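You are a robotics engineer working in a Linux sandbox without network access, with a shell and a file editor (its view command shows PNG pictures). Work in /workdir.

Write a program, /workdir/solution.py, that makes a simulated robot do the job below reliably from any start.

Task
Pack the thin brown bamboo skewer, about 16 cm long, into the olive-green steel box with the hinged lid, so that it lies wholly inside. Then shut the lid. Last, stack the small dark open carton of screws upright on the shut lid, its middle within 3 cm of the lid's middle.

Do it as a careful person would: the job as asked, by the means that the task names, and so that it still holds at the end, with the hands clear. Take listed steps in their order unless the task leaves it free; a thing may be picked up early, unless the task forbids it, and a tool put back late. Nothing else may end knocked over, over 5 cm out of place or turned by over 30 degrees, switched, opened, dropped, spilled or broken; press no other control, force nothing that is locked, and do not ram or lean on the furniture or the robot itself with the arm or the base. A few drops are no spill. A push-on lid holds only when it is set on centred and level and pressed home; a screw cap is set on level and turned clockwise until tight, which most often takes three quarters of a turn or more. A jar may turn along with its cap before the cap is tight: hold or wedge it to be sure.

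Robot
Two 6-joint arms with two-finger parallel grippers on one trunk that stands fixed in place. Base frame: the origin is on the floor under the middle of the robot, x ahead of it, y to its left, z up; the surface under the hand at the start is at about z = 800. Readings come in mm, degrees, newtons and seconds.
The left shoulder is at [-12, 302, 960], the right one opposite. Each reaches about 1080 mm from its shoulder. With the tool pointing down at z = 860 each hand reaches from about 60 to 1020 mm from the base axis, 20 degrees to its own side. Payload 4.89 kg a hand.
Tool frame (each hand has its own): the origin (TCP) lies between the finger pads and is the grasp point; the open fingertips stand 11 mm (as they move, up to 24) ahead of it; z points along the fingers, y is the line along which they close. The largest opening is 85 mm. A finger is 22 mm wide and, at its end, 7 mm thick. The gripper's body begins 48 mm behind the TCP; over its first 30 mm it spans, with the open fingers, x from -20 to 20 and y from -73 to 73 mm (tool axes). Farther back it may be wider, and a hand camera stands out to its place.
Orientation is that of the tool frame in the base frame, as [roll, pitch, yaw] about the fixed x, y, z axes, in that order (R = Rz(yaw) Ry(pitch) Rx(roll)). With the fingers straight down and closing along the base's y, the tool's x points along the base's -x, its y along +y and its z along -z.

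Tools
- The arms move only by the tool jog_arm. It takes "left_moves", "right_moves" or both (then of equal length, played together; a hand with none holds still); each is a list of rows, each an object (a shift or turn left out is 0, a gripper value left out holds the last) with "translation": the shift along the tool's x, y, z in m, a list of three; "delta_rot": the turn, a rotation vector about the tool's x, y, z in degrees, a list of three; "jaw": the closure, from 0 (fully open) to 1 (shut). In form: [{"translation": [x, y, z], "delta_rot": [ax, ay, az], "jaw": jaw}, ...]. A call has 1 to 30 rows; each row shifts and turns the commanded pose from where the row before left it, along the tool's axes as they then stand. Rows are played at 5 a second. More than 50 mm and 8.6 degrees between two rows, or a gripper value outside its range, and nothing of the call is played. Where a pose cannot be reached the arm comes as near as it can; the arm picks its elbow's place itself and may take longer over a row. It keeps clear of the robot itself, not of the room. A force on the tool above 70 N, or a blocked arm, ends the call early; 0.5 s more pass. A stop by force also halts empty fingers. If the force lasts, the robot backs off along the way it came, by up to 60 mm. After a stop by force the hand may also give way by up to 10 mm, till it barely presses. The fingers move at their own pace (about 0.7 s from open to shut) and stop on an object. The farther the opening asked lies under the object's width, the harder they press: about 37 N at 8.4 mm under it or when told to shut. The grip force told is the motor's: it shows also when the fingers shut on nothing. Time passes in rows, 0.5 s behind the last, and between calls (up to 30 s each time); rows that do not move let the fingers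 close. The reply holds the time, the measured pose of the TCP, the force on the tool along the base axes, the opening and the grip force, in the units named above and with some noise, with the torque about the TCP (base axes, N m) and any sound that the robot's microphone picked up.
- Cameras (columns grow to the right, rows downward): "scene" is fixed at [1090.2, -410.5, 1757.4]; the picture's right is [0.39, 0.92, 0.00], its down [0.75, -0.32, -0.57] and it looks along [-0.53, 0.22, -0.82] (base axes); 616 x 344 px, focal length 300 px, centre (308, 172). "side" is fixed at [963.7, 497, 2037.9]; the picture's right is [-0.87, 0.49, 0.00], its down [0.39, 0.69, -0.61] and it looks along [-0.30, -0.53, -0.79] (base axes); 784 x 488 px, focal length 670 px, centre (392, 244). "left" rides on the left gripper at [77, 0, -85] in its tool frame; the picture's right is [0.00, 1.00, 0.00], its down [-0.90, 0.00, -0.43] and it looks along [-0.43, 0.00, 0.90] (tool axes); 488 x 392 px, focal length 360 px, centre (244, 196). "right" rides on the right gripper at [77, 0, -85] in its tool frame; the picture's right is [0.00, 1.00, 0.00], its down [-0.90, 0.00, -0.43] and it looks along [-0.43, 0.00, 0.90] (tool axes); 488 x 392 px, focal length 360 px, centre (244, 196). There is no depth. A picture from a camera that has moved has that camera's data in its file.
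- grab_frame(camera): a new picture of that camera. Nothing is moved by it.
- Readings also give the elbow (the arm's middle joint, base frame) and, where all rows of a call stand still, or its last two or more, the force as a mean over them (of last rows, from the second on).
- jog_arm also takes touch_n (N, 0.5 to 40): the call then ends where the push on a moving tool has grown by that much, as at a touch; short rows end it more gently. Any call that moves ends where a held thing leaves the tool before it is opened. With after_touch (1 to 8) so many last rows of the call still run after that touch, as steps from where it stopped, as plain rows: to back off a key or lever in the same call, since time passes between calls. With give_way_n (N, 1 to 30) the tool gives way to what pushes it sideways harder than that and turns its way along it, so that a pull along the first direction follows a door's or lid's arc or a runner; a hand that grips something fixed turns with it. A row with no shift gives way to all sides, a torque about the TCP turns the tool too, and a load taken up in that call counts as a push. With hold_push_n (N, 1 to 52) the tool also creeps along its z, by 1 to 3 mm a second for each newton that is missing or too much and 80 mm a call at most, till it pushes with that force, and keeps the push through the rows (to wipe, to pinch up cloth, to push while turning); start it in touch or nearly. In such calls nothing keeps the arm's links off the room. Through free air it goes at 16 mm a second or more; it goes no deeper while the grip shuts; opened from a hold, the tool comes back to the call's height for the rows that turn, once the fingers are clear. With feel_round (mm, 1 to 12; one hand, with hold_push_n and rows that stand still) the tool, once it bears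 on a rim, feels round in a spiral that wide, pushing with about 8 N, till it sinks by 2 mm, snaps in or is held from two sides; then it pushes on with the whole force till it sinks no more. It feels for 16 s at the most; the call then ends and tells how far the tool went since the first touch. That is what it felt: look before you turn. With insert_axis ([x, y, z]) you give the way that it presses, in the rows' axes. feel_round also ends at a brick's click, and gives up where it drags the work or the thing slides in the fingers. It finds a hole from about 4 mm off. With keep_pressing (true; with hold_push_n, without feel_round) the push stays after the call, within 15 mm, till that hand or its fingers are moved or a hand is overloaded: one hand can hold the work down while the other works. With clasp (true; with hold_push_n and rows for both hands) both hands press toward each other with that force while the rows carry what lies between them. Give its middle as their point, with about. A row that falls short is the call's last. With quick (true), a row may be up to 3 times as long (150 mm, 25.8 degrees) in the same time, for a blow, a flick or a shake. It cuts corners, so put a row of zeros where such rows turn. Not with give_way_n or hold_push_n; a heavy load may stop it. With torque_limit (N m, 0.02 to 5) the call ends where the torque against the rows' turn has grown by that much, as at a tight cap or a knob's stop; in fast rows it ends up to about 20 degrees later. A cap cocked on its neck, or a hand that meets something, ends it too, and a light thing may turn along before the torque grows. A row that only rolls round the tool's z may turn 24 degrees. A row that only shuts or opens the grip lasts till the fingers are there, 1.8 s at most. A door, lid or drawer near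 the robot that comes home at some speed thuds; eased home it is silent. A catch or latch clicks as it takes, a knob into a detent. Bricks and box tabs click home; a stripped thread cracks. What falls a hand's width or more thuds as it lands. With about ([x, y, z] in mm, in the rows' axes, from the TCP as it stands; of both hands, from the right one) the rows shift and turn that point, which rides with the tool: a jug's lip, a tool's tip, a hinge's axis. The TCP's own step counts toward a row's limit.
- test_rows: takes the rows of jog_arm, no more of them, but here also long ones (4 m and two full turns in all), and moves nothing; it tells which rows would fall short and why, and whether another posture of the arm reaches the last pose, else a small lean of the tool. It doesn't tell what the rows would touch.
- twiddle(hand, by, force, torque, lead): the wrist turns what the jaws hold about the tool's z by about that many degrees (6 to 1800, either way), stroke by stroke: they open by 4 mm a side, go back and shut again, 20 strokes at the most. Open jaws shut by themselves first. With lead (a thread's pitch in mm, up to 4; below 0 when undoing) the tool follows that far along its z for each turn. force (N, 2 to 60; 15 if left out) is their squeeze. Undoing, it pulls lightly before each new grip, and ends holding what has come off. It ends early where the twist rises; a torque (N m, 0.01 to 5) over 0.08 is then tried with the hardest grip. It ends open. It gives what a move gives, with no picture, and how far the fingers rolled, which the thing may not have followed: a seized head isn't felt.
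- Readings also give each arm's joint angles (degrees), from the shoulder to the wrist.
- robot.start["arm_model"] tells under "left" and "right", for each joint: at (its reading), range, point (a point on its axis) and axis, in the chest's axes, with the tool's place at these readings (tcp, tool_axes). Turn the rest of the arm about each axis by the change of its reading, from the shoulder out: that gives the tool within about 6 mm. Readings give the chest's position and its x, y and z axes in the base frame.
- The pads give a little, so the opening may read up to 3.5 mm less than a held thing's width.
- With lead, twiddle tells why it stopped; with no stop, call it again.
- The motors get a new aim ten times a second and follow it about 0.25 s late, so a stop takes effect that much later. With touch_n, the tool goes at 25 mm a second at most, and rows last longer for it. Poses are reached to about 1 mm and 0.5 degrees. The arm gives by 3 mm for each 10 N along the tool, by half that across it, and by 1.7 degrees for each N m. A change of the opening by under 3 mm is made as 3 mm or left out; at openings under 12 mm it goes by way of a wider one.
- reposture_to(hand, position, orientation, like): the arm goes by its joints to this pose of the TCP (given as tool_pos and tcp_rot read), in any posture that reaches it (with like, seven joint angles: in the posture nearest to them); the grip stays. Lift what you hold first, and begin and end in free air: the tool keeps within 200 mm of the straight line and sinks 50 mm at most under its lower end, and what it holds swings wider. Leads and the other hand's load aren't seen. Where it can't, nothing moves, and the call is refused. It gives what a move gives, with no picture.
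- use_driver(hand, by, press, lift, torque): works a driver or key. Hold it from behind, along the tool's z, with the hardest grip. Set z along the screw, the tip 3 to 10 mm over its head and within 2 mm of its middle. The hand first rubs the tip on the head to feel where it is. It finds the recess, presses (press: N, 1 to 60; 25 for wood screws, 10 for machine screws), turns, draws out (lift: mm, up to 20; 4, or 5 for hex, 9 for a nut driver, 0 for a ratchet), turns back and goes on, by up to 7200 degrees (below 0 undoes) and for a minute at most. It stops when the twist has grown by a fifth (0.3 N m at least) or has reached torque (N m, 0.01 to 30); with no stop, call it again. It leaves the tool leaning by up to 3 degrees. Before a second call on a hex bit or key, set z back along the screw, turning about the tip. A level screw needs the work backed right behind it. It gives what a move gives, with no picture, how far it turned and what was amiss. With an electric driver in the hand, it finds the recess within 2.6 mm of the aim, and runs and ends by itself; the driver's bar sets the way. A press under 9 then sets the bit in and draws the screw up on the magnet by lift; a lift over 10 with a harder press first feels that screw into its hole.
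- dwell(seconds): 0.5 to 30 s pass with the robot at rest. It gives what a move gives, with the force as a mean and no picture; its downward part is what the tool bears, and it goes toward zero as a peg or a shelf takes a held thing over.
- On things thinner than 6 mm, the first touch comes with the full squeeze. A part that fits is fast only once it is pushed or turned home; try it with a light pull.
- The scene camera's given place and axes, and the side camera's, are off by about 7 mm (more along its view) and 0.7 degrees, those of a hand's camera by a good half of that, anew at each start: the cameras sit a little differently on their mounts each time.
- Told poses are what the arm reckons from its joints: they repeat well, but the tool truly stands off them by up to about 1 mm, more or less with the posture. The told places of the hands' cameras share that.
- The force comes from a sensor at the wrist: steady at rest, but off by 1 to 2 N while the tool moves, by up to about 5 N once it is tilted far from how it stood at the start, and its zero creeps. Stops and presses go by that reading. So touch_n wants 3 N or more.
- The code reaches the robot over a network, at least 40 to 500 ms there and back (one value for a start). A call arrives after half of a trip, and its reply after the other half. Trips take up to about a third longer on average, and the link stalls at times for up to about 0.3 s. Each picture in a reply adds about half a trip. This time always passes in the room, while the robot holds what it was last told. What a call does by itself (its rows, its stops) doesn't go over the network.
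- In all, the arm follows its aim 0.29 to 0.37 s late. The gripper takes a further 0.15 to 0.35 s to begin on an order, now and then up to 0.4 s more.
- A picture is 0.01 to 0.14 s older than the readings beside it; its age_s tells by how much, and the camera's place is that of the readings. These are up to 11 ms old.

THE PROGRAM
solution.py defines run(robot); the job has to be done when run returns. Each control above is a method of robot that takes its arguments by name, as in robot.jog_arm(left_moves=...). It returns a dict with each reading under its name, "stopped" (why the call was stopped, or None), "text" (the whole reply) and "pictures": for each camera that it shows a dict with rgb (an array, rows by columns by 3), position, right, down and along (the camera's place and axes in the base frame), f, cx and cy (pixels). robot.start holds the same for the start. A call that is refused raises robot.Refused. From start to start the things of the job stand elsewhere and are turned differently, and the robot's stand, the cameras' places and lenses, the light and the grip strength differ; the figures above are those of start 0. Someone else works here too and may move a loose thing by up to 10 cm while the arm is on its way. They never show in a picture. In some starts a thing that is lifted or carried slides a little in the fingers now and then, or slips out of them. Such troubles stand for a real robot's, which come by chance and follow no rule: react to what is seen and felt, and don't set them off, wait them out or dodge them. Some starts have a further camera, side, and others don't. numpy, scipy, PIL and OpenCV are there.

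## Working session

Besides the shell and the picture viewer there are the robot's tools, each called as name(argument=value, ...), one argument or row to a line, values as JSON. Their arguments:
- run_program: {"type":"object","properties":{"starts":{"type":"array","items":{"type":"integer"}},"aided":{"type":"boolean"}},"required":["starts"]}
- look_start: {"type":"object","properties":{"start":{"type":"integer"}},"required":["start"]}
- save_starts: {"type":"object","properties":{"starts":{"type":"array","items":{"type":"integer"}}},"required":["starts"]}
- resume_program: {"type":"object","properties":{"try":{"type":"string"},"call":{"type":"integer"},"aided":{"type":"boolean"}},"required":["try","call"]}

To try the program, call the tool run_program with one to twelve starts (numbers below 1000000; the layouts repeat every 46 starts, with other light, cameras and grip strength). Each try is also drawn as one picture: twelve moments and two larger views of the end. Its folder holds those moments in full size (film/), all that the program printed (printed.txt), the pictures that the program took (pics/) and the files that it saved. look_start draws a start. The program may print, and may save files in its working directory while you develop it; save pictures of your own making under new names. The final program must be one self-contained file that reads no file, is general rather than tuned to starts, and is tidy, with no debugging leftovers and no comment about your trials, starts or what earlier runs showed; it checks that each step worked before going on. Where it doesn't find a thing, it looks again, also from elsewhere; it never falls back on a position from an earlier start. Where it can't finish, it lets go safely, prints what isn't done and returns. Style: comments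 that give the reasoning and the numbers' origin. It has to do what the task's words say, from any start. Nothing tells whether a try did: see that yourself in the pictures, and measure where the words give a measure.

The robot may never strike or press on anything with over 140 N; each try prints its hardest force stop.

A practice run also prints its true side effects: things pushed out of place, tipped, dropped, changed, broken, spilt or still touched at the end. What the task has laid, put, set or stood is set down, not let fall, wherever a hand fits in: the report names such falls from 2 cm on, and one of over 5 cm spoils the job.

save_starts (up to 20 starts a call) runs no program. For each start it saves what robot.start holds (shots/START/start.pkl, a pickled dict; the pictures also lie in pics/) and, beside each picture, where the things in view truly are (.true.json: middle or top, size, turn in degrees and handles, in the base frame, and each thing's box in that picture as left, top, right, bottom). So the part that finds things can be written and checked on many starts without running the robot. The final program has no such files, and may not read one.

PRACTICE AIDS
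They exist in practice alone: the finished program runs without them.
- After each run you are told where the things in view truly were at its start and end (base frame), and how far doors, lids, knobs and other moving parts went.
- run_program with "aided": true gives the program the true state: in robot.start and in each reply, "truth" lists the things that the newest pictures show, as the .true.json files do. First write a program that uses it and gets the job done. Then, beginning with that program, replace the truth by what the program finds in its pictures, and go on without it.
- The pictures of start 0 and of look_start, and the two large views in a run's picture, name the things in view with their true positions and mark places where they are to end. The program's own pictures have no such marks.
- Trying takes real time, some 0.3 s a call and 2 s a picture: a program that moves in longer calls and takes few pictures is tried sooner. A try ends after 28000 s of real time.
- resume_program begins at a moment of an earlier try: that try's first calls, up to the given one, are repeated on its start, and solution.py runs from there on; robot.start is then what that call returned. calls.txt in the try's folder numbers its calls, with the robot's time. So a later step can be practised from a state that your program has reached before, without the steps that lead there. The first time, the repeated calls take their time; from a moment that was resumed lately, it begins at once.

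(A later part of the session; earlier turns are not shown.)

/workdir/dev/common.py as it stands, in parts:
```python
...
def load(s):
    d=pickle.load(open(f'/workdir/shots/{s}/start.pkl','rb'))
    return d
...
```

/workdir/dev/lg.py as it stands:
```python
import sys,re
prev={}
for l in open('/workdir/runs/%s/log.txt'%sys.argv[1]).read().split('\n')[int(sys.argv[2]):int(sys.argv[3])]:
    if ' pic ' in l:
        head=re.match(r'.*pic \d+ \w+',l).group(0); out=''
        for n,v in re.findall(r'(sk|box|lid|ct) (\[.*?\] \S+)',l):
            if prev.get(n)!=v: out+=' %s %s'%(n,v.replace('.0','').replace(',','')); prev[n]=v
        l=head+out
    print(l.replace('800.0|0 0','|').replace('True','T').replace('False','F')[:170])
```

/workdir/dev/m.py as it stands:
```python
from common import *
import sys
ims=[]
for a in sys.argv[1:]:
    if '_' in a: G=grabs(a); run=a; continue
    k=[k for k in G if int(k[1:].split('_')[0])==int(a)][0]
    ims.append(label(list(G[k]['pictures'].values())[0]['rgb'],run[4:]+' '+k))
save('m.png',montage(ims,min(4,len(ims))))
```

```bash
cd /workdir/dev; cat parts/20_arm.py parts/30_hand.py
```

```text
# ----------------------------------------------------------------------------- arm model
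# Moving parts are rows of balls (x, y, z, radius); an obstacle is a function that gives the
# distance of points from it.
def beads(a, b, radius):
    count = int(1.5 * np.linalg.norm(np.subtract(b, a)) / radius) + 2
    return np.column_stack([np.linspace(a, b, count), np.full(count, radius)])


def carried(balls, pose):
    return np.column_stack([pose.at(balls[:, :3]), balls[:, 3]])


def hand_balls(opening):
    """Palm, camera, cable block and finger linkages in the tool frame."""
    tip, half = tip_length(opening), opening / 2
    parts = [beads((0, 0, -88), (0, 0, -160), 38), beads((83, 0, -99), (45, 0, -130), 26),
             beads((-60, 0, -150), (-30, 0, -150), 25)]
    for x, sign in lattice((-7, 7), (-1, 1)):
        line = np.array([(x, half + 3, tip - 4), (x, half + 8, tip - 30), (x, half + 26, tip - 51),
                         (x, 55 + half / 6, -63 - half / 2)]) * [1, sign, 1]
        parts += [beads(a, b, 4.5) for a, b in zip(line, line[1:])]
    return np.vstack(parts)


def block(pose, middle, half):
    def distance(points):
        beyond = np.abs(pose.local(points) - middle) - half
        return np.linalg.norm(np.maximum(beyond, 0), axis=1) + np.minimum(beyond.max(1), 0)
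    return distance


def cloud(balls):
    return lambda points: (cdist(points, balls[:, :3]) - balls[:, 3]).min(1)


def below(z):
    return lambda points: points[:, 2] - z


def lid_obstacles(box, angle):
    lid = lid_frame(box, angle)
    return [block(lid, LID_MIDDLE, LID_HALF),
            block(lid, BAR - 14 * Z, [BAR_HALF_LENGTH, BAR_RADIUS, 14 + BAR_RADIUS])]   # bar and its legs


class Chain:
    """Kinematics of one arm, from the joint axes that the robot tells."""

    def __init__(self, start, side):
        model = start["arm_model"][side]
        chest = Pose(np.array(start["chest position"], float), np.array(start["chest axes"]).T)
        self.real = [i for i, (low, high) in enumerate(model["range"]) if high > low]
        self.home = np.array(model["at"])[self.real]
        self.points = chest.at(np.array(model["point"])[self.real])
        self.axes = [unit(chest.R @ model["axis"][i]) for i in self.real]
        axes = Rotation.from_matrix(chest.R @ np.array(model["tool_axes"]).T).as_matrix()
        self.tool, self.base = Pose(chest.at(model["tcp"]), axes), self.points[0]
        self.limits = np.array(model["range"])[self.real] + [6, -6]
        self.limits[1, 0] = -40      # leaning back farther, the elbow would come near the trunk
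        self.limits[2, 0] = 16       # so bent, the elbow keeps more reach in hand than the model errs
        self.limits[4] = 30, 150     # the wrist stays well away from its singular postures

    def forward(self, joints):
        """The tool's pose, and a point and the axis of each joint."""
        link, points, axes = Pose(np.zeros(3), np.eye(3)), [], []
        for point, axis, change in zip(self.points, self.axes, joints - self.home):
            points.append(link.at(point))
            axes.append(link.R @ axis)
            turn = rot(axis, change)
            link = Pose(link.at(point - turn @ point), link.R @ turn)
        return Pose(link.at(self.tool.p), link.R @ self.tool.R), np.array(points), np.array(axes)

    def solve(self, goal, near=None):
        """Joints for the goal, found on from near or else in the starting posture; None if out of reach."""
        joints = self.home.copy() if near is None else near.copy()
        if near is None:
            bearing = [np.degrees(np.arctan2(*(pose.p - self.base)[1::-1])) for pose in (self.tool, goal)]
            joints[0] += (bearing[1] - bearing[0]) * self.axes[0][2]
            tool, _, axes = self.forward(joints)
            joints[5] += tool.R @ turn_between(tool.R, goal.R) @ axes[5]
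        for _ in range(25):
            tool, points, axes = self.forward(joints)
            # A radian counts as 200 mm, the length of the hand.
            error = np.r_[goal.p - tool.p, 200 * tool.R @ np.radians(turn_between(tool.R, goal.R))]
            if np.abs(error).max() < 0.3:
                if near is None:
                    joints[5] = (joints[5] + 180) % 360 - 180
                return joints if np.all((joints > self.limits[:, 0]) & (joints < self.limits[:, 1])) else None
            jacobian = np.column_stack([np.cross(axes, tool.p - points), 200 * axes])
            step = np.degrees(jacobian @ np.linalg.solve(jacobian.T @ jacobian + 50 * np.eye(6), error))
            joints += step * min(1, 30 / np.abs(step).max())
            joints[2] = max(joints[2], 2)
        return None

    def balls(self, joints, hand):
        """Balls of the column and upper arm, of the forearm, and of the wrist with the given hand."""
        tool, points, axes = self.forward(joints)
        elbow = points[2] + axes[1] * ((points[1] - points[2]) @ axes[1])
        flange = points[5] - 100 * tool.R[:, 2]
        upper = [beads(self.base - 150 * Z, self.base, 65), beads(self.base, points[1], 62),
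                 beads(points[1], elbow, 52), beads(elbow, points[2], 58)]
        wrist = [beads(points[3], points[4], 44), beads(points[4], flange, 44), beads(flange, points[5], 42)]
        return np.vstack(upper), beads(points[2], points[3], 42), np.vstack(wrist + [carried(hand, tool)])

    def room(self, joints, hand, obstacles):
        """Distances of the arm, from its elbow on, from each of the obstacles and from itself."""
        upper, forearm, end = self.balls(joints, hand)
        moving = np.vstack([upper[-3:], forearm, end])
        return np.array([*((obstacle(moving[:, :3]) - moving[:, 3]).min() for obstacle in obstacles),
                         (cloud(upper)(end[:, :3]) - end[:, 3]).min() - SELF_MARGIN,
                         (cloud(forearm)(end[-len(hand):, :3]) - hand[:, 3]).min()])

    def can_follow(self, poses, hand, obstacles, margin, joints=None):
        """Whether the arm reaches the poses one after the other, with margin of room all the way."""
        for pose, least in zip(poses, np.broadcast_to(margin, (len(poses), len(obstacles) + 2))):
            joints = self.solve(pose, joints)
            if joints is None or np.any(self.room(joints, hand, obstacles) < least):
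                return False
        return True

    def route(self, joints, start, goal, hand, obstacles):
        """A way through free air: straight, else over the top, drawn in to keep in reach. None if there is none."""
        end = self.solve(goal)
        if end is None:
            return None
        # The way keeps TRAVEL_MARGIN from each obstacle. Where an end has less, it has to gain room as it
        # leaves that end sideways, since the arm cuts corners.
        ends = [(pose.p, self.room(q, hand, obstacles) - 4) for pose, q in ((start, joints), (goal, end))]
        gain = np.r_[np.full(len(obstacles), 0.15), 0, 0]
        # The hand turns the way round that it would if the joints ran straight, so the wrist never
        # winds past its stop. Its lean changes evenly, so what is level at both ends stays level.
        turns = [start.headed(0).toward(goal.headed(0), t).headed(self.forward(joints + t * (end - joints))[0].yaw).R
                 for t in np.linspace(0, 1, 13)[1:-1]]
        for height, inward in ((0, 0), (190, 0), (270, 0), (270, 90), (340, 0), (340, 170), (0, 170)):
            up, down = (self.lifted(pose, max(TABLE_Z + height - pose.p[2], 0), inward) for pose in (start, goal))
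            across = [Pose(p, R) for p, R in zip(np.linspace(up.p, down.p, 13)[1:-1], turns)]
            path = spaced([start, up, *across, down, goal], TRAVEL_STEP)
            margins = [room + np.outer([flat_distance(pose.p, p) for pose in path], gain) for p, room in ends]
            if self.can_follow(path, hand, obstacles, np.minimum(np.minimum(*margins), TRAVEL_MARGIN), joints):
                return path
        return None

    def lifted(self, pose, up, inward=0.0):
        return pose.shifted(up * Z + inward * unit((self.base - pose.p) * [1, 1, 0]))


def spaced(poses, step):
    """Evenly spaced poses along the given ones, without the first: at most step mm and 7 degrees apart."""
    lengths = [max(np.linalg.norm(b.p - a.p) / step, np.linalg.norm(turn_between(a.R, b.R)) / 7, 1e-6)
               for a, b in zip(poses, poses[1:])]
    marks = np.r_[0, np.cumsum(lengths)]
    places = np.interp(np.linspace(0, marks[-1], int(marks[-1]) + 2)[1:], marks, np.arange(len(poses)))
    legs = np.minimum(places.astype(int), len(poses) - 2)
    return [poses[leg].toward(poses[leg + 1], place - leg) for leg, place in zip(legs, places)]


# ----------------------------------------------------------------------------- moving
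class Setback(Exception):
    """A step went wrong in a way that looking again and trying anew may mend."""


class Hand:
    """One arm with its gripper and camera. Moves start from the measured pose, so errors don't add up."""

    def __init__(self, robot, side):
        self.robot, self.side = robot, side
        self.chain = Chain(robot.start, side)
        self.note(robot.start)
        self.load = None            # balls of what it holds, in the tool frame
        self.shifts, self.weights = [np.zeros(3)], [0.01]      # estimates of the camera's mounting error
        self.start_view = self.view_of(robot.start)

    def note(self, reply):
        read = {key: np.array(reply[f"{self.side}_{key}"], float)
                for key in ("tool_pos", "tcp_rot", "joint angles", "force", "grip_width")}
        self.pose = Pose(read["tool_pos"], Rotation.from_euler("xyz", read["tcp_rot"], degrees=True).as_matrix())
        self.joints, self.force = read["joint angles"][self.chain.real], read["force"]
        self.opening = float(read["grip_width"])

    def balls(self, opening=None):
        own = hand_balls(self.opening if opening is None else opening)
        return own if self.load is None else np.vstack([own, self.load])

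    def view_of(self, reply):
        picture = reply["pictures"][self.side]
        if self.opening > FULL_OPENING - 2:
            shift, support = camera_shift(picture, self.pose, self.opening)
            self.shifts.append(shift)
            self.weights.append(support ** 10)      # pads seen against something dark hardly count
        shift = np.average(self.shifts, axis=0, weights=self.weights)
        return View(picture, self.pose.R @ shift, finger_solids(self.pose, self.opening))

    def look(self):
        return self.view_of(self.robot.grab_frame(camera=self.side))

    def play(self, rows, **guard):
        """Play rows; returns why they were stopped, or None."""
        for first in range(0, len(rows), 30):
            try:
                reply = self.robot.jog_arm(**{f"{self.side}_moves": rows[first:first + 30]}, **guard)
            except self.robot.Refused as refusal:
                raise Setback(f"a move was refused ({refusal})") from refusal
            self.note(reply)
            if reply["stopped"] and "left the tool" in reply["stopped"]:
                raise Setback("what the hand held has slipped out")
            if reply["stopped"]:
                return reply["stopped"]
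        return None

    def rows(self, poses):
        return [{"translation": (a.local(b.p) / 1000).tolist(), "delta_rot": turn_between(a.R, b.R).tolist()}
                for a, b in zip([self.pose, *poses], poses)]

    def can_reach(self, poses):
        """The controller's own word on up to 30 poses; nothing moves."""
        return "would fall short" not in self.robot.test_rows(**{f"{self.side}_moves": self.rows(poses)})["text"]

    def follow(self, poses, opening=None, **guard):
        jaw = {} if opening is None else {"jaw": 1 - opening / FULL_OPENING}
        return self.play([{**row, **jaw} for row in self.rows(poses)], **guard)

    def go(self, poses, opening=None):
        """Follow the poses through free air and make sure that the last one is reached."""
        stopped = self.follow(poses, opening)
        if stopped or np.linalg.norm(self.pose.p - poses[-1].p) > 12:
            raise Setback(f"the {self.side} arm fell short of its goal ({stopped or 'out of reach'})")

    def line(self, *goals, step=20, opening=None):
        self.go(spaced([self.pose, *goals], step), opening)

    def probe(self, goal, touch=4, step=4.0):
        """Go straight toward goal; True if the hand touched something on the way."""
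        return bool(self.follow(spaced([self.pose, goal], step), touch_n=touch))

    def bear_down(self, depth, push):
        """Lower the hand by up to depth, till it presses on something with push. True if it does."""
        free, goal = self.force[2], self.pose.shifted(-depth * Z)
        for _ in range(4):
            if not self.probe(goal, 3):
                return False
            # At a touch the hand eases off again, and the sensor's noise may feign one.
            for _ in range(5):
                if self.force[2] - free > push:
                    return True
                self.follow([self.pose.shifted(-0.7 * Z)])
        return False

    def grip(self, opening):
        self.play([{"jaw": 1 - opening / FULL_OPENING}])

    def holds(self, width):
        return abs(self.opening - width) < 0.3 * width ** 0.5 + 1.5     # pads give, and card more so
```

```bash
cd /workdir/dev; cat parts/40_job.py
```

```text
# ----------------------------------------------------------------------------- grips
class Cargo(NamedTuple):
    """A thing to carry. Its frame stands on its underside, with x along its length."""
    name: str
    width: float        # between the pads
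    opening: float      # of the fingers as they come and go
    put_rises: tuple    # heights over its place, best first, from which the hand looks before it sinks
    peep: float         # a ray this far back from the tool's z is clear of fingers and load
    balls: np.ndarray
    grips: list         # (cost, tool pose in the thing's frame)


def grip_at(point, pitch, pads):
    """Tool pose that has its own point pads at point, closing across x, the camera's side raised by pitch."""
    axes = pointing_down(X) @ rot(Y, pitch)
    return Pose(np.asarray(point, float) - axes @ pads, axes)


# The very tips take the skewer: a pitched hand with their lower corner. Light film lies under its
# middle and would crumple or come along, so the grip is near an end.
SKEWER = Cargo("skewer", 2 * SKEWER_RADIUS, 18.0, (235, 150), 12.0,
               beads((-SKEWER_LENGTH / 2, 0, 6), (SKEWER_LENGTH / 2, 0, 6), 6),
               [(pitch - 0.03 * along,
                 grip_at((along, 0, SKEWER_RADIUS), pitch, (-min(pitch, 9), 0, tip_length(4) - SKEWER_RADIUS)))
                for pitch, along in lattice((0, 9, 18, 27), (-57, 57))])
# 30 mm up, the pads cover the carton's widest part, and their slim ends fit beside the lid's handle.
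CARTON = Cargo("carton", 2 * CARTON_HALF[1], FULL_OPENING, (100, 65), 3.0,
               beads((-25, 0, 30), (25, 0, 30), 38),
               [(abs(pitch) + 0.5 * abs(along) + 3 * (height - 30), grip_at((along, 0, height), pitch, (0, 0, 0)))
                for pitch, along, height in lattice((0, -12, 12, 24), (0, 20), (30, 35))])

# The carton's middle goes this far toward the hinge from the box's, so that a finger, opened by
# 4 mm, fits between it and the handle. 30 mm are allowed, less 5 for the error of seeing.
STACK_OFFSET, STACK_TOLERANCE = 17.0, 25.0
HANDLE_OPENING = 20.0      # leaves 6 mm to the bar on each side, and as much to the lid


def handle_grip(box, angle, side, open_lean, shut_lean, pitch):
    """Tool pose on the handle's bar with the lid at angle, the tips 10 mm past the bar's middle.

    The bar rolls between the pads, so the hand only has to lean back enough to clear the open lid.
    """
    lean = shut_lean + (open_lean - shut_lean) * angle / LID_OPEN
    axes = box.R @ rot(X, -lean) @ pointing_down(side * X) @ rot(Y, pitch)
    return Pose(lid_frame(box, angle).at(BAR) - 14 * axes[:, 2], axes)


def lookout(above, goal, peep):
    """The pose above a goal on the box, slid along it till an end of the box shows on the camera's ray at peep."""
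    eye, ray = goal.local(above.at(CAMERA_AT)), goal.R.T @ above.R @ rot(Y, -peep) @ Z
    seen = eye[0] - eye[2] * ray[0] / ray[2]
    return above.shifted((np.copysign(BOX_HALF[0], seen) - seen) * goal.R[:, 0])


# ----------------------------------------------------------------------------- the job
class Job:
    def __init__(self, robot):
        self.robot = robot
        self.hands = [Hand(robot, side) for side in ("right", "left")]
        self.active = None
        self.parked = []
        self.start_views = [hand.start_view for hand in self.hands] + [
            View(picture) for camera, picture in robot.start["pictures"].items() if camera in ("scene", "side")]
        self.box, self.lid_angle = None, LID_OPEN
        self.last_seen = {}         # name of a cargo: pose where it was last seen or let go
        self.cargo, self.taken_at = None, None
        self.tried = []             # (hand, pose) of each grasp begun so far
        self.setbacks = 0

    # ------------------------------------------------------------------------- getting about
    @staticmethod
    def rest_pose(hand):
        """High up beside the robot, where the arm hides nothing and leaves the other one room."""
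        outward = np.sign(hand.chain.base[1])
        rest = Pose(hand.chain.base + [340, 200 * outward, 270], pointing_down((-1, -0.6 * outward)))
        return rest if hand.load is None else Pose(rest.p, hand.pose.headed(rest.yaw).R)

    def robot_obstacles(self, hand):
        other = next(h for h in self.hands if h is not hand)
        resting = other.chain.balls(other.chain.solve(self.rest_pose(other)), other.balls())
        trunk = block(Pose(np.zeros(3), np.eye(3)), 0, [45 + SELF_MARGIN, 45 + SELF_MARGIN, 2000])
        return [trunk, cloud(np.vstack(resting) + [0, 0, 0, ARM_MARGIN])]

    def box_obstacles(self):
        if self.box is None:        # it may be anywhere
            return [below(TABLE_Z + OPEN_HEIGHT)]
        return [block(self.box, Z * BOX_HALF[2], BOX_HALF), *lid_obstacles(self.box, self.lid_angle)]

    def obstacles(self, hand):
        return self.robot_obstacles(hand) + self.box_obstacles()

    def route(self, hand, goal, opening, start=None, load=None):
        """A way through free air to goal, from the hand's pose or from start; None if there is none."""
        joints = hand.joints if start is None else hand.chain.solve(start)
        balls = hand.balls(opening) if load is None else np.vstack([hand_balls(opening), load])
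        if joints is None or not hand.chain.can_follow([goal], balls, self.obstacles(hand), 5):
            return None
        obstacles = self.obstacles(hand) + [below(CLUTTER_Z)]
        # If it can, the way also clears the box wherever someone may have slid it meanwhile.
        height = OPEN_HEIGHT if self.lid_angle else LID_TOP + BAR[2]
        slid = [block(self.box, 0, [BOX_HALF[0] + 100, BOX_HALF[1] + 160, height])] if self.box else []
        for others in (obstacles + slid, obstacles):
            path = hand.chain.route(joints, hand.pose if start is None else start, goal, balls, others)
            if path:
                return path
        return None

    def park(self, hand):
        if hand not in self.parked:
            path = self.route(hand, self.rest_pose(hand), hand.opening)
            if path is None:
                raise Setback(f"the {hand.side} arm has no free way to its rest")
            hand.go(path)
            self.parked.append(hand)

    def travel(self, hand, path, opening=None):
        """Take the other arm out of the way, then go."""
        self.park(next(h for h in self.hands if h is not hand))
        self.active, self.parked = hand, [h for h in self.parked if h is not hand]
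        hand.go(path, opening)

    def change_cost(self, hand):
        return 0 if self.active in (hand, None) else 1

    def retry_cost(self, hand, pose):
        """How often a grasp like this has been begun before; then another one is the better bet."""
        return sum(h is hand and np.linalg.norm(p.p - pose.p) < 30 and np.linalg.norm(p.R - pose.R) < 0.5
                   for h, p in self.tried)

    # ------------------------------------------------------------------------- finding
    def look_at(self, point, distance):
        """A hand's view down on point from about that far. After each setback it is from another side."""
        options, depths, box = [], np.linspace(0, 1, 30), self.box_obstacles()
        # The carton would fill the picture and must not be tipped, so then the other hand looks.
        for hand in [h for h in self.hands if h.load is None or self.cargo is not CARTON]:
            wanted = hand.pose.yaw + 100 * self.setbacks
            for tilt, heading, extra in lattice((10, 25, 40, 52), range(0, 360, 30), (0, 80, 160)):
                axes = pointing_down(rot(Z, heading) @ X) @ rot(Y, CAMERA_TILT - tilt)
                pose = Pose(point - axes @ (CAMERA_AT + (distance + extra) * rot(Y, -CAMERA_TILT) @ Z), axes)
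                # How far the box juts into the cone of sight, which is as wide as the skewer is long.
                ray = np.linspace(pose.at(CAMERA_AT), point, len(depths))
                hidden = max(0, *((80 * depths - obstacle(ray)).max() for obstacle in box))
                cost = (4 * tilt + 0.6 * extra + 0.3 * abs((heading - wanted + 180) % 360 - 180) + 3 * hidden
                        + 70 * self.change_cost(hand) + 0.1 * flat_distance(pose.p, hand.chain.base))
                if max(pose.p[0], pose.at(-200 * Z)[0]) < LOOKOUT_X:
                    options.append((cost, hand, pose))
        for _, hand, pose in sorted(options, key=lambda option: option[0]):
            opening = FULL_OPENING if hand.load is None else None
            obstacles = self.obstacles(hand) + [below(CLUTTER_Z)]
            path = hand.chain.can_follow([pose], hand.balls(opening), obstacles, 20) and self.route(hand, pose, opening)
            if path:
                self.travel(hand, path, opening)
                return hand.look()
        return None

    def overviews(self):
        """Sets of wide views: those of the start, then new ones from high over the bench, part by part."""
        yield self.start_views
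        for x, y in ((620, -80), (520, -380), (520, 300), (850, -150), (850, 150)):
            view = self.look_at(np.array([x, y, TABLE_Z]), 520)
            if view:
                yield [view]

    def search(self, name, last, guess, sight):
        """Look closely where the thing last was, then wherever the wide views suggest it."""
        found = last and sight(last)
        for views in () if found else self.overviews():
            found = next(filter(None, map(sight, guess(views))), None)
            if found:
                break
        if not found:
            raise Setback(f"the {name} was not found")
        return found

    def find_box(self):
        last = self.box
        self.box, self.lid_angle, _ = self.search("box", last, lambda views: guess_box(views, self.lid_angle)[:1],
                                                  lambda rough: self.sight_box(rough, last))

    def sight_box(self, rough, last):
        for _ in range(2):
            view = self.look_at(rough.p + 60 * Z, 370)
            if not view:
                return None
            guesses = [rough] + guess_box([view], LID_OPEN) + guess_box([view], 0.0)
            fits = [fit for pose in guesses for fit in fit_box_and_lid(view, pose)]
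            # Shut, the box looks alike both ways round, but nobody turns it that far.
            fits = [fit for fit in fits if fit.lid_angle or not last or fit.pose.R[:, 0] @ last.R[:, 0] > 0]
            fit = max(fits, key=lambda option: option.support)
            trace('box', fit.pose, fit.support, fit.lid_angle)
            if fit.support > 0.55 and flat_distance(fit.pose.p, rough.p) < 60:
                return fit
            rough = fit.pose
        return None

    def refit_box(self, view, trust=1.0):
        """Correct the box's pose from a view just before touching it; False if it has been moved."""
        fit = fit_box(view, self.box, self.lid_angle, 10)
        trace('refit', fit.pose, fit.support, fit.lid_angle)
        if fit.support < 0.5 or flat_distance(fit.pose.p, self.box.p) > 10:
            return False
        self.box = self.box.toward(fit.pose, trust)
        return True

    def find_skewer(self):
        def guess(views):
            sticks = [stick for view in views for stick in find_sticks(view, TABLE_Z + 2, (700, 0), 600)]
            sticks.sort(key=Stick.misfit)
            return [stick.pose for stick in sticks if stick.length > 110 or not all(stick.closed)][:3]

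        def sight(rough):
            for _ in range(2):
                view = self.look_at(rough.p, 330)
                if not view:
                    return None
                # The wooden floor may show through the gap at the hinge, as a thin brown line.
                view.mask(self.box.at(corners(HINGE, [BOX_HALF[0], 5, 5])))
                sticks = find_sticks(view, TABLE_Z + 3, rough.p, 240)
                trace('sticks', [(s.pose, round(s.length), s.closed) for s in sticks])
                if not sticks:
                    return None
                rough = sticks[0].pose
                if all(sticks[0].closed) and sticks[0].misfit() < 16:
                    return rough
            return None

        self.last_seen["skewer"] = self.search("skewer", self.last_seen.get("skewer"), guess, sight)
        return self.last_seen["skewer"]

    def find_carton(self):
        def sight(rough):
            for _ in range(2):
                view = self.look_at(rough.p + 40 * Z, 290)
                if not view:
                    return None
                on_lid = [pose for pose in guess_carton([view], TABLE_Z + LID_TOP) if self.over_box(pose.p)]
                fits = [fit_carton(view, pose, 20) for pose in [rough] + guess_carton([view]) + on_lid]
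                carton, support = max(fits, key=lambda fit: fit[1])
                trace('carton', carton, support)
                if support < 0.5:
                    return None
                if flat_distance(carton.p, rough.p) < 70:
                    if self.over_box(carton.p):
                        self.refit_box(view)        # seen in one picture, the two share the camera's error
                    return carton
                rough = carton
            return None

        self.last_seen["carton"] = self.search("carton", self.last_seen.get("carton"), guess_carton, sight)
        return self.last_seen["carton"]

    def over_box(self, points, margin=0.0):
        return np.all(np.abs(self.box.local(points)[..., :2]) < BOX_HALF[:2] - margin)

    def bare_spots(self):
        """Places between the arms where the bench is bare for a thing and the fingers round it."""
        view = self.look_at(np.array([620.0, 30.0, TABLE_Z]), 520)
        patch = lattice(np.arange(-95, 96, 5), np.arange(-60, 61, 5), [0])
        spots = [Pose.upright(x, y, TABLE_Z, yaw)
                 for x, y, yaw in lattice(range(480, 781, 40), range(-200, 281, 40), (0, 60, 120))]
        spots = [spot for spot in spots if view and view.bare(spot.at(patch))]
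        return sorted(spots, key=lambda spot: flat_distance(spot.p, 600 * X)
                      + 3 * max(260 - flat_distance(spot.p, self.box.p), 0))

    # ------------------------------------------------------------------------- planning
    def plan_put(self, hand, cargo, held, goals, fixtures, start=None):
        """The way to a pose over one of the goals, for a thing that has the pose held in the tool frame.

        Returns the tool's pose at that goal, and the way; None if there is none.
        """
        obstacles = self.robot_obstacles(hand) + fixtures
        for rise, goal in itertools.product(cargo.put_rises, goals):
            put = goal @ held.inverse
            above = put.shifted(rise * Z)
            if hand.chain.can_follow([put, put.toward(above, 0.2), above], hand_balls(cargo.width), obstacles, 3):
                if self.over_box(goal.p):
                    above = lookout(above, goal, cargo.peep)
                path = self.route(hand, above, cargo.width, start, carried(cargo.balls, held))
< truncated lines 279-326 >
..._OPENING)
        above = path[-1]
        (self.close_on_skewer if cargo is SKEWER else self.close_on_carton)(hand, take, held, above)
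        hand.grip(0)
        trace('width', hand.opening)
        if not hand.holds(cargo.width):
            hand.grip(cargo.opening)        # before rising, lest something else comes along
            raise Setback(f"the fingers missed the {cargo.name}")
        self.cargo, self.taken_at, hand.load = cargo, hand.pose, carried(cargo.balls, held)
        hand.line(hand.pose.shifted(12 * Z), step=5)
        hand.line(Pose(above.p, hand.pose.R), step=15)
        self.check_hold(hand)
        return hand, held

    def check_hold(self, hand):
        if not hand.holds(self.cargo.width):
            raise Setback(f"the {self.cargo.name} has slipped out")

    def close_on_skewer(self, hand, take, held, above):
        """Bring the open fingertips down on the bench on both sides of the skewer."""
        if hand.probe(take.toward(above, 0.3), touch=6, step=5):
            raise Setback("something stands in the way beside the skewer")
        expected = take @ held
        sticks = [stick for stick in find_sticks(hand.look(), TABLE_Z + 3, expected.p, 110)
                  if np.abs(expected.local(stick.ends)[:, 1]).max() < 15]
        trace('last', [(stick.pose, stick.length, stick.closed) for stick in sticks])
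        if not sticks:
            raise Setback("the skewer is no longer where it was seen")
        # From so near, its line and the end by the fingers show to a millimetre or two.
        ends = expected.local(sticks[0].ends)
        near = np.argmin(np.linalg.norm(sticks[0].ends - take.p, axis=1))
        slope = np.divide(*(ends[1] - ends[0])[1::-1])
        slide = ends[near, 0] - np.copysign(SKEWER_LENGTH / 2 - 1, held.inverse.p[0]) if sticks[0].closed[near] else 0
        correction = Pose.upright(slide, ends[near, 1] + slope * (slide - ends[near, 0]), 0, np.degrees(np.arctan(slope)))
        take = expected @ correction @ held.inverse
        height = hand.pose.p[2] - take.p[2]
        hand.line(take.shifted(height * Z), step=10)
        hand.grip(SKEWER.opening)
        # Pads that don't bear on the bench ride over so thin a thing.
        if not hand.bear_down(height + 10, 2.0):
            raise Setback("the fingers didn't reach the bench")

    def close_on_carton(self, hand, take, held, above):
        """Bring the open fingers down on both sides of the carton."""
        hand.line(take.toward(above, 0.7))
        expected = take @ held
        carton, support = fit_carton(hand.look(), expected, 12)
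        trace('last', carton, support)
        if support < 0.4:
            raise Setback("the carton is no longer where it was seen")
        take = carton @ held.inverse
        hand.line(take.shifted(48 * Z), step=10)
        if hand.probe(take) and hand.pose.p[2] > take.p[2] + 6:
            raise Setback("a finger met something beside the carton")

    def put(self, hand, cargo, held, goals, fixtures):
        """Set the held thing down at one of goals(), which follow the box if that is moved."""
        sure = not self.over_box(goals()[0].p)
        for _ in range(3):
            plan = self.plan_put(hand, cargo, held, goals(), fixtures())
            if plan is None:
                raise Setback(f"the {hand.side} arm can't set the {cargo.name} down")
            put, path = plan
            self.travel(hand, path)
            self.check_hold(hand)
            if sure or self.refit_box(self.look_past(hand, held)):
                break
            # A full view tells whether the box was moved or only showed badly.
            before = self.box
            self.find_box()
            sure = flat_distance(before.p, self.box.p) < 10
        else:
            raise Setback("the box could not be made out under the hand")
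        put = min((goal @ held.inverse for goal in goals()), key=lambda pose: np.linalg.norm(pose.R - put.R))
        above = Pose(np.r_[put.p[:2], hand.pose.p[2]], put.R)
        hand.line(above, put.shifted(45 * Z), step=16)
        # The carton weighs 6 N, which the lid has to take over.
        touched = hand.bear_down(55, 1.0 if cargo is SKEWER else 5.0)
        trace('touch', hand.pose, put)
        # A thing that has slid in the fingers touches early, but not as early as on the handle or the rim.
        if not touched or hand.pose.p[2] > put.p[2] + 24:
            raise Setback(f"the {cargo.name} didn't come down where it should")
        self.release(hand, hand.pose @ held)
        hand.line(Pose(hand.pose.p + 45 * Z, put.R), above, step=12)

    def look_past(self, hand, held):
        view = hand.look()
        if self.cargo is CARTON:
            view.mask((hand.pose @ held).at(corners(Z * CARTON_HALF[2], CARTON_HALF + 1)))
        return view

    def release(self, hand, pose):
        if self.cargo is SKEWER:
            hand.follow([hand.pose.shifted(1.5 * Z)])       # so that the tips don't drag on the floor
        hand.grip(max(self.cargo.width + 8, 14))
        self.last_seen[self.cargo.name] = Pose.upright(*pose.p[:2], self.level(pose.p), pose.yaw)
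        self.cargo, hand.load = None, None

    def level(self, point):
        return TABLE_Z + (LID_TOP if self.box and not self.lid_angle and self.over_box(point) else 0)

    def nudge(self, carton, goals):
        """Slide the carton along its length, out from beside the box, till the fingers fit round it."""
        view = self.look_at(carton.p, 420)
        for distance, way in itertools.product(range(40, 181, 20), both_ways(carton)):
            # The carton itself hides the first 25 mm of the bench ahead.
            ahead = way.at(lattice(CARTON_HALF[0] + np.arange(25, distance + 10, 5), np.arange(-25, 26, 5), [0]))
            if not (view and view.bare(ahead) and self.plan_take(CARTON, way.shifted(distance * way.R[:, 0]), goals, [])):
                continue
            for hand, side in itertools.product(sorted(self.hands, key=self.change_cost), (1, -1)):
                # The back of a shut finger pushes; it stands 15 mm off the hand's axis there.
                begin = way @ Pose(np.array([-CARTON_HALF[0] - 30, 0, 38]), pointing_down(side * Y))
                end = begin.shifted((distance + 15) * way.R[:, 0])
                stroke = [begin.shifted(RISE * Z), begin, begin.toward(end, 0.5), end, end.shifted(RISE * Z)]
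                path = (hand.chain.can_follow(stroke, hand_balls(0), self.obstacles(hand), 5)
                        and self.route(hand, stroke[0], 0))
                if path:
                    trace('nudge', hand.side, begin, end)
                    self.travel(hand, path, 0)
                    hand.line(begin.shifted(60 * Z))
                    if hand.probe(begin) or hand.probe(end, touch=20):
                        raise Setback("something is in the way of sliding the carton")
                    hand.line(end.shifted(-10 * way.R[:, 0]), stroke[-1], step=10)
                    self.last_seen[CARTON.name] = way.shifted(distance * way.R[:, 0])
                    return True
        return False

    # ------------------------------------------------------------------------- the lid
    def plan_swing(self, angles):
        """The hand, its grip on the handle and its way there, so that it can follow the lid through the angles."""
        def cost(hand, side, open_lean, shut_lean, pitch):
            grasp = handle_grip(self.box, angles[0], side, open_lean, shut_lean, pitch)
            return (1.5 * (30 - open_lean) + abs(shut_lean) / 3 + 0.7 * abs(pitch)
                    + 8 * self.change_cost(hand) + 20 * self.retry_cost(hand, grasp))

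        options = sorted(itertools.product(self.hands, (1, -1), (30, 22, 15), (0, 20, -20), (0, 15, -15, 30)),
                         key=lambda option: cost(*option))
        for hand, *grip in options:
            arc = [handle_grip(self.box, angle, *grip) for angle in angles]
            before, after = (pose.shifted(-70 * pose.R[:, 2]) for pose in (arc[0], arc[-1]))
            if hand.chain.can_follow([before, *arc[::3], after], hand_balls(HANDLE_OPENING), self.robot_obstacles(hand), 5):
                path = self.route(hand, before, HANDLE_OPENING)
                if path:
                    return hand, grip, path
        raise Setback("no arm can follow the lid's handle")

    def swing_lid(self, goal):
        """Lead the lid by its handle to the angle goal, since it would slam if it were let fall."""
        angles = np.linspace(self.lid_angle, goal, 29)
        hand, grip, path = self.plan_swing(angles)
        trace('swing', hand.side, grip)
        self.tried.append((hand, handle_grip(self.box, angles[0], *grip)))
        self.travel(hand, path, HANDLE_OPENING)
        # From here the lid shows edge on, so this view is no better than the one before.
        if not self.refit_box(hand.look(), trust=0.5):
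            raise Setback("the box is no longer where it was seen")
        arc = [handle_grip(self.box, angle, *grip) for angle in angles]
        if not hand.can_reach(arc):
            raise Setback(f"the {hand.side} arm would fall short half way round")
        hand.line(arc[0].shifted(-35 * arc[0].R[:, 2]), step=12)
        if hand.probe(arc[0]) and np.linalg.norm(hand.pose.p - arc[0].p) > 6:
            raise Setback("a finger met the lid or its handle")
        hand.grip(0)
        trace('width', hand.opening, hand.force)
        if not hand.holds(2 * BAR_RADIUS):
            hand.grip(HANDLE_OPENING)
            raise Setback("the fingers missed the handle")
        if not hand.follow(arc[1:-1], touch_n=15):
            # The last degrees go by touch, and a little beyond, so that the lid is home when let go.
            hand.probe(handle_grip(self.box, goal + np.sign(goal - self.lid_angle) * 2, *grip), 10, step=0.7)
        trace('swung', hand.pose, arc[-1], hand.force)
        gaps = [np.linalg.norm(hand.pose.p - pose.p) for pose in arc]
        if gaps[-1] > 7:
            hand.follow(arc[np.argmin(gaps)::-1], touch_n=15)       # back to where it rests by itself
        hand.grip(HANDLE_OPENING)
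        if gaps[-1] > 7:
            raise Setback("something stops the lid")
        self.lid_angle = goal
        self.back_off(hand)

    # ------------------------------------------------------------------------- the three steps
    def pack(self):
        def goals():
            return both_ways(self.box.shifted(BOX_FLOOR * Z))

        def fixtures():
            # The closed hand just fits between the long walls, along the box and in its middle.
            ends = [block(self.box, [sign * (BOX_HALF[0] - BOX_WALL / 2), 0, BOX_HALF[2]], [BOX_WALL / 2, *BOX_HALF[1:]])
                    for sign in (-1, 1)]
            return ends + lid_obstacles(self.box, self.lid_angle)

        def packed(skewer):
            # Looked at from above, an end that lay on the rim would seem to be beyond the floor's edge.
            return self.over_box(skewer.at(np.outer((-1, 1), X) * (SKEWER_LENGTH / 2 - 8)))

        self.find_box()
        if not self.lid_angle:
            self.swing_lid(LID_OPEN)
        skewer = self.find_skewer()
        if not packed(skewer):
            self.carry(SKEWER, skewer, self.find_skewer, goals, fixtures)
            if not packed(self.find_skewer()):
                raise Setback("the skewer isn't inside the box")

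    def shut(self):
        self.find_box()
        if self.lid_angle:
            self.swing_lid(0.0)
            self.find_box()
        if self.lid_angle:
            raise Setback("the lid is still open")

    def stack(self):
        def goals():
            return both_ways(self.box @ Pose.upright(0, STACK_OFFSET, LID_TOP, 0))

        def stacked(carton):
            return carton.p[2] > TABLE_Z + LID_TOP / 2 and flat_distance(carton.p, self.box.p) < STACK_TOLERANCE

        if self.setbacks:
            self.shut()
        carton = self.find_carton()
        if not stacked(carton):
            if not self.plan_take(CARTON, carton, goals(), []) and self.nudge(carton, goals()):
                carton = self.find_carton()
            self.carry(CARTON, carton, self.find_carton, goals, list)
            if not stacked(self.find_carton()):
                raise Setback("the carton isn't on the lid's middle")

    # ------------------------------------------------------------------------- after a setback
    @staticmethod
    def back_off(hand):
        """Draw the hand back along its fingers, the way it came, till it is over all low things."""
        distance = max(70.0, CLUTTER_Z + 50 - hand.pose.p[2])
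        hand.follow(spaced([hand.pose, hand.pose.shifted(-distance * hand.pose.R[:, 2])], 12))

    def recover(self):
        """Get the working hand empty and clear; what it still holds goes back to where it was taken."""
        hand = next((h for h in self.hands if h.load is not None), self.active)
        if self.cargo and not hand.holds(self.cargo.width):
            point = hand.pose.p
            self.last_seen[self.cargo.name] = Pose.upright(*point[:2], self.level(point), hand.pose.yaw)
            self.cargo, hand.load = None, None
        if hand and hand.pose.p[2] < TABLE_Z + 230:
            self.back_off(hand)
        if self.cargo:
            over = self.taken_at.shifted(30 * Z)
            path = self.route(hand, hand.chain.lifted(over, 100, 40), self.cargo.width)
            if path:
                self.travel(hand, path)
                hand.line(over)
            if not hand.bear_down(hand.pose.p[2] - TABLE_Z, 1.0):
                raise Setback(f"the {self.cargo.name} can't be set down")
            self.release(hand, hand.pose)
            self.back_off(hand)

    def attempt(self, step):
        """Do the step, with new tries after setbacks. Returns the last setback, or None when it is done."""
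        trouble, self.setbacks = None, 0
        while self.setbacks < TRIES:
            try:
                if trouble:
                    self.recover()
                step()
                return None
            except Setback as setback:
                print(f"Setback: {setback}.")
                trouble, self.setbacks = setback, self.setbacks + 1
        return trouble

    def leave(self):
        if self.setbacks == TRIES:
            self.recover()
        for hand in self.hands:
            self.park(hand)


def run(robot):
    job = Job(robot)
    steps = {"pack the skewer": job.pack, "shut the lid": job.shut, "stack the carton": job.stack}
    for number, step in enumerate(steps.values()):
        trouble = job.attempt(step)
        if trouble:
            print(f"Not done, because {trouble}: {', '.join(list(steps)[number:])}.")
            break
    else:
        print("Done: the skewer is packed, the lid shut and the carton stacked on it.")
    try:
        job.leave()
    except Setback as setback:
        print(f"The arms are not at rest: {setback}.")
```

```bash
cd /workdir/dev; sed -n 275,330p parts/40_job.py; cat feas2.py; cat sm.py; cat build.py; cat devtail.py 2>/dev/null | head -80
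```

```text
            if hand.chain.can_follow([put, put.toward(above, 0.2), above], hand_balls(cargo.width), obstacles, 3):
                if self.over_box(goal.p):
                    above = lookout(above, goal, cargo.peep)
                path = self.route(hand, above, cargo.width, start, carried(cargo.balls, held))
                if path:
                    return put, path
        return None

    def plan_take(self, cargo, pose, goals, fixtures):
        """The plainest grip with which one hand can take the thing at pose and set it at one of the goals."""
        options = [(cost + 8 * self.change_cost(hand) + 12 * self.retry_cost(hand, way @ grip)
                    + 0.01 * flat_distance(pose.p, hand.chain.base), hand, way @ grip, grip.inverse)
                   for hand, way, (cost, grip) in itertools.product(self.hands, both_ways(pose), cargo.grips)]
        options.sort(key=lambda option: option[0])
        obstacles = {hand: self.obstacles(hand) for hand in self.hands}
        for margin in (12, 5):
            for _, hand, take, held in options:
                # At full stretch the hand can only rise while it draws in.
                above = next((above for above in (hand.chain.lifted(take, RISE, inward) for inward in (0, 50))
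                              if hand.chain.can_follow([take], hand_balls(cargo.opening), obstacles[hand], margin)
                              and hand.chain.can_follow([take.toward(above, t) for t in (0.3, 0.65, 1)],
                                                        hand_balls(FULL_OPENING), obstacles[hand], margin)), None)
                path = (above and self.plan_put(hand, cargo, held, goals, fixtures, above)
                        and self.route(hand, above, FULL_OPENING))
                if path:
                    return hand, take, held, path
        return None

    # ------------------------------------------------------------------------- carrying
    def carry(self, cargo, pose, find, goals, fixtures):
        """Take the thing at pose to one of goals(), by way of a bare spot if no one grip does it."""
        plan = self.plan_take(cargo, pose, goals(), fixtures())
        if plan is None:
            for spot in self.bare_spots()[:12]:
                plan = (self.plan_take(cargo, spot, goals(), fixtures())
                        and self.plan_take(cargo, pose, both_ways(spot), self.box_obstacles()))
                if plan:
                    trace('relay', spot)
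                    hand, held = self.take(cargo, *plan)
                    self.put(hand, cargo, held, lambda: both_ways(spot), self.box_obstacles)
                    plan = self.plan_take(cargo, find(), goals(), fixtures())
                    break
        if plan is None:
            raise Setback(f"no arm can bring the {cargo.name} to the box")
        hand, held = self.take(cargo, *plan)
        self.put(hand, cargo, held, goals, fixtures)

    def take(self, cargo, hand, take, held, path):
        """Take the thing and lift it. Returns the hand and the thing's pose in the tool frame."""
        trace('take', hand.side, take, held.inverse)
        self.tried.append((hand, take))
        self.travel(hand, path, FULL_OPENING)
        above = path[-1]
        (self.close_on_skewer if cargo is SKEWER else self.close_on_carton)(hand, take, held, above)
        hand.grip(0)
        trace('width', hand.opening)
from lib import *
import time,sys
def trace(*a): pass
class R:
    def __init__(s,d): s.start=d
camera_shift=lambda *a:(np.zeros(3),0)
def mk(s):
    d=load(s);T=truth(s); J=Job(R(d))
    for h in J.hands:
        h.pose=J.rest_pose(h); h.joints=h.chain.solve(h.pose)
    P=lambda n:Pose.upright(*T[n]['centre'][:2],800,T[n]['yaw'])
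    J.box=P('steel battery box')
    return J,P('long bamboo skewer'),P('box of wood screws')
def desc(p):
    if not p: return 'NONE'
    h,take,held,path=p; g=held.inverse
    return '%s pitch %d along %d z %d'%(h.side[0],round(np.degrees(np.arcsin(g.R[0,2]))),g.p[0],g.p[2])
if __name__=='__main__':
  for s in (map(int,sys.argv[1:]) if sys.argv[1:] else range(46)):
    J,sk,ct=mk(s); t=time.time()
    ends=[block(J.box,[sg*98.5,0,42.5],[1.5,60,42.5]) for sg in(-1,1)]+lid_obstacles(J.box,105)
    a=desc(J.plan_take(SKEWER,sk,both_ways(J.box.shifted(4*Z)),ends))
    try: h,g,p=J.plan_swing(np.linspace(105,0,29)); b=h.side[0]+str(g)
    except Setback: b='NOSWING'
    J.lid_angle=0
    c=desc(J.plan_take(CARTON,ct,both_ways(J.box@Pose.upright(0,17,91,0)),[]))
    print(s,J.box.p[:2],round(J.box.yaw),sk.p[:2],ct.p[:2],'|',a,'|',b,'|',c,'| %.1f'%(time.time()-t),flush=True)
# one line a run: true end state from the last pictures, and notable log lines
import sys,glob,re,os
from common import *
for d in sorted(sum((glob.glob('/workdir/runs/%s*'%a) for a in sys.argv[1:]),[])):
    run=os.path.basename(d); L=open(d+'/log.txt').read().split('\n')
    T={}
    for k,g in grabs(run).items():
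        for x in g.get('truth',[]): T[x['name']]=x
    out=''
    if 'box of wood screws' in T:
        b=T['steel battery box']; c=T['box of wood screws']; l=T['battery box lid']; s=T['long bamboo skewer']
        a=np.radians(b['yaw']); R=np.array([[np.cos(a),np.sin(a)],[-np.sin(a),np.cos(a)]])
        out='sk %s ct %s d=%.0f z=%.0f'%((R@(np.array(s['centre'])-b['centre'])[:2]).round(),(R@(np.array(c['centre'])-b['centre'])[:2]).round(),np.linalg.norm((np.array(c['centre'])-l['centre'])[:2]),c['centre'][2])
    sup=lambda key:min([float(re.search(r'\) ([\d.]+)',l).group(1)) for l in L if re.match(r'\S+ %s \('%key,l)]+[9])
    print(run,out,'pics',sum(' pic ' in l for l in L),'relay'*any('relay' in l for l in L),'nudge'*any('nudge' in l for l in L),'box',sup('box'),'last',sup('last'),L[-2])
    for l in L:
        if '!!' in l or ' q ' in l or 'short' in l: print('     ',l[:230])
import glob,sys,re
src=''.join(open(f).read() for f in sorted(glob.glob('/workdir/dev/parts/*.py')))
if len(sys.argv)>1 and sys.argv[1]=='final':
    src=''.join(l for l in src.splitlines(True) if not re.match(r'\s*trace\(',l))
else:
    src+=open('/workdir/dev/devtail.py').read()
open('/workdir/solution.py','w').write(src)


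# ---- development only
import pickle, time
LOG=[]; STATE={'n':0}
def fmt(a):
    if isinstance(a,Pose):
        e=Rotation.from_matrix(a.R).as_euler('xyz',degrees=True)
        return '(%.1f %.1f %.1f|%.0f %.0f %.1f)'%(*a.p,*e)
    if isinstance(a,(list,tuple)): return '['+' '.join(map(fmt,a))+']'
    if isinstance(a,(float,np.floating)): return '%.2f'%a
    return str(a)
def trace(*a): LOG.append('%s %s'%(STATE.get('clock'),' '.join(map(fmt,a))))
NAMES={'long bamboo skewer':'sk','steel battery box':'box','battery box lid':'lid','box of wood screws':'ct'}
class Spy:
    def __init__(s,robot): s.r=robot; s.start=robot.start; s.Refused=robot.Refused; s.last=dict(robot.start)
    def jog_arm(s,**k):
        r=s.r.jog_arm(**k); s.last.update(r); STATE['clock']=r['clock']
        h=[l for l in r['text'].split('\n') if l.startswith('heard') or 'out of reach' in l]
        if 'out of reach' in r['text']: trace('   q',r['left_joint angles'],r['right_joint angles'])
        if h or (r['stopped'] and 'as was asked' not in r['stopped']): trace('   !!',h,r['stopped'])
        return r
    def test_rows(s,**k):
        r=s.r.test_rows(**k); trace('   test',r['text']); return r
    def grab_frame(s,camera):
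        r=s.r.grab_frame(camera=camera); d=dict(s.last,**r); d.pop('arm_model',None)
        pickle.dump(d,open('g%02d_%s.pkl'%(STATE['n'],camera),'wb'))
        trace('  pic %d %s'%(STATE['n'],camera),*['%s %s %s'%(NAMES[t['name']],t['centre'],t.get('yaw',t.get('now'))) for t in r.get('truth',[]) if t['name'] in NAMES])
        STATE['n']+=1
        return r
_run=run
def run(robot):
    t=time.process_time()
    try: _run(Spy(robot))
    finally:
        trace('cpu',time.process_time()-t)
        open('log.txt','w').write('\n'.join(LOG)+'\n')
```

```bash
cd /workdir/dev; cat e24.py; cat lib.py; ls /workdir/runs | tail -20; ls /workdir/runs/018_start38; python3 lg.py 018_start38 0 40
```

```text
from lib import *
ims=[]
for name,pic,tool,op,v,T in cached():
    s=T.get('long bamboo skewer')
    if not s or op<80 or tool.p[2]>900 or s['centre'][0]<840: continue
    s=Pose.upright(*s['centre'][:2],800.5,s['yaw'])
    if flat_distance(s.p,tool.p)>100: continue
    xs=np.arange(-100,100,.5); ys=np.arange(70,-70,-.5)
    P=s.at(np.stack(np.broadcast_arrays(xs[None,:],ys[:,None],0.),-1))
    im=np.stack([v.sample(np.float32(pic['rgb'][...,k]),P) for k in range(3)],-1).astype(np.uint8)
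    for g in (-57,57): cv2.rectangle(im,(200+2*(g-11),140-32),(200+2*(g+11),140+32),(255,0,0),1)
    ims.append(label(im,name))
print(len(ims))
f=sorted(glob.glob('/workdir/runs/018_start38/film/*'))
save('m.png',montage(ims[::3][:12],4))
from PIL import Image
save('m2.png',montage([label(np.array(Image.open(x).convert('RGB')),x[-10:]) for x in (f[0],f[3],f[4],f[11])],2))
import glob
exec(''.join(open(f).read() for f in sorted(glob.glob('/workdir/dev/parts/*.py'))))
from common import *
def tool_of(d,side): return Pose(np.array(d[side+'_tool_pos']),Rotation.from_euler('xyz',d[side+'_tcp_rot'],degrees=True).as_matrix())
def wrap(a,m=360): return (a+m/2)%m-m/2
def cached():
    for run,k,pic,sh,tool,op,T in pickle.load(open('/workdir/dev/cache.pkl','rb')):
        tool=Pose(*tool); yield run[4:]+' '+k,pic,tool,op,View(pic,sh,finger_solids(tool,op)),T
def true_carton(T):
    c=T['box of wood screws']; return Pose.upright(*(np.array(c['centre'])-26*Z),c['yaw'])
def true_box(T):
    t=T['steel battery box']; return Pose.upright(*t['centre'][:2],800,t['yaw'])
017_start22
017_start23
017_start24
017_start25
017_start26
017_start27
017_start29
017_start30
017_start31
018_start32
018_start33
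018_start34
018_start35
018_start36
018_start37
018_start38
018_start39
018_start41
018_start42
018_start45
calls.txt
film
film.png
g00_left.pkl
g01_left.pkl
g02_right.pkl
g03_right.pkl
g04_right.pkl
g05_right.pkl
g06_right.pkl
g07_right.pkl
g08_right.pkl
g09_right.pkl
g10_right.pkl
g11_right.pkl
log.txt
pics
printed.txt
solution.py
6.2   pic 0 left sk [896 -84 802] -51 box [544 97 842] 49 lid [481 151 949] 105 ct [607 -363 826] -90
6.2 box (543.8 95.4 | 48.8) 0.96 105.00
10.9   pic 1 left
10.9 sticks [[(900.5 -88.4 | -51.2) 149 [T T]]]
10.9 take right (864.7 -44.0 824.8|-180 0 128.8) (57.0 0.0 24.8|180 0 0.0)
28.9   pic 2 right
28.9 last [[(893.7 -81.1 | -50.5) 144.00 [T F]]]
39.4 width 4.10
48.8   pic 3 right sk [571 125 1044] -131
48.8 refit (543.5 97.4 | 50.2) 0.92 105.00
63.2 touch (580.3 141.0 829.3|-180 0 49.9) (580.0 141.2 828.8|180 0 50.2)
74.3   pic 4 right sk [543 98 806] -130 box [544 98 842] 50 lid [480 151 949] 105
74.3 sticks [[(540.4 96.8 | 50.1) 153 [T T]]]
77.0   pic 5 right
77.0 box (543.0 98.7 | 50.1) 1.00 105.00
77.0 swing right [-1 30 0 0]
85.0   pic 6 right
85.0 refit (544.4 95.2 | 50.4) 0.97 105.00
85.0    test every row is in reach
93.5 width 8.10 [-0.2 -0.7  2.8]
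107.0 swung (575.0 70.7 928.9|179 0 -129.9) (574.4 71.4 932.5|180 0 -129.8) [-0.3 -0.6 -0.1]
113.8   pic 7 right sk [544 97 806] -130 box [544 97 842] 50 lid [546 96 890] -0
113.8 box (544.4 97.7 | 50.5) 0.78 0.00
119.9   pic 8 right
119.9 carton (606.1 -364.1 | 90.6) 1.00
119.9 take right (606.1 -364.1 830.0|180 0 90.6) (0.0 0.0 30.0|180 0 0.0)
128.4   pic 9 right
128.4 last (604.6 -363.5 | 90.3) 0.96
137.9 width 72.20
147.1   pic 10 right ct [554 136 1012] -129
147.1 refit (542.9 99.6 | 49.9) 0.83 0.00
158.3 touch (530.1 110.7 926.7|-180 -0 50.0) (529.9 110.5 921.0|180 0 49.9)
165.3   pic 11 right ct [531 111 917] -130
165.3 carton (528.3 112.5 891.0|0 0 50.2) 0.80
165.3 refit (542.4 98.7 | 50.1) 0.93 0.00
171.6 cpu 4.31
```

```bash
cd /workdir/dev; python3 m.py 018_start38 1 2 3; ls /workdir/runs/018_start38/film; python3 - <<'E'
import json,glob
for f in sorted(glob.glob('/workdir/shots/38/pics/*scene*.true.json')):
    d=json.load(open(f))
    for t in (d if isinstance(d,list) else d.get('things',d)): print(t)
E
```

```text
00_0s.png
01_11s.png
02_23s.png
03_44s.png
04_59s.png
05_72s.png
06_85s.png
07_103s.png
08_120s.png
09_143s.png
10_158s.png
11_172s.png
{'name': 'long bamboo skewer', 'centre': [896.0, -84.0, 802.0], 'size': [154.0, 4.0, 4.0], 'yaw': -51.0, 'tilt': 0, 'foot_top_z': [800.0, 804.0], 'box': [106, 206, 136, 241]}
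{'name': 'steel battery box', 'centre': [544.0, 97.0, 842.0], 'size': [200.0, 120.0, 85.0], 'yaw': 49.0, 'tilt': 0, 'foot_top_z': [800.0, 885.0], 'box': [218, 209, 339, 331]}
{'name': 'battery box lid', 'centre': [481.0, 151.0, 949.0], 'handles': [[452.0, 176.0, 977.0]], 'moves': 'turns', 'axis': [-0.65, -0.76, 0.0], 'pivot': [496.0, 138.0, 886.0], 'now': 105.0, 'shut_open': [0.0, 105.0], 'box': [271, 187, 363, 301]}
{'name': 'box of wood screws', 'centre': [607.0, -363.0, 826.0], 'size': [112.0, 72.0, 52.0], 'yaw': -90.0, 'tilt': 0, 'foot_top_z': [800.0, 852.0], 'box': [244, 125, 272, 163]}
{'name': 'flight battery', 'centre': [685.0, 250.0, 814.0], 'size': [70.0, 33.0, 28.0], 'yaw': -90.0, 'tilt': 0, 'foot_top_z': [800.0, 828.0], 'box': [184, 328, 209, 344]}
{'name': 'red lead of the blue battery', 'centre': [696.0, 174.0, 804.0], 'corners': [[715.0, 167.0, 802.0], [714.0, 182.0, 802.0], [681.0, 214.0, 811.0], [681.0, 134.0, 804.0]], 'top_z': 811.0, 'box': [182, 297, 209, 328]}
{'name': 'blue battery plug', 'centre': [685.0, 121.0, 804.0], 'size': [16.0, 8.0, 25.0], 'yaw': 0.0, 'tilt': 90, 'foot_top_z': [800.0, 808.0], 'box': [201, 286, 211, 299]}
```

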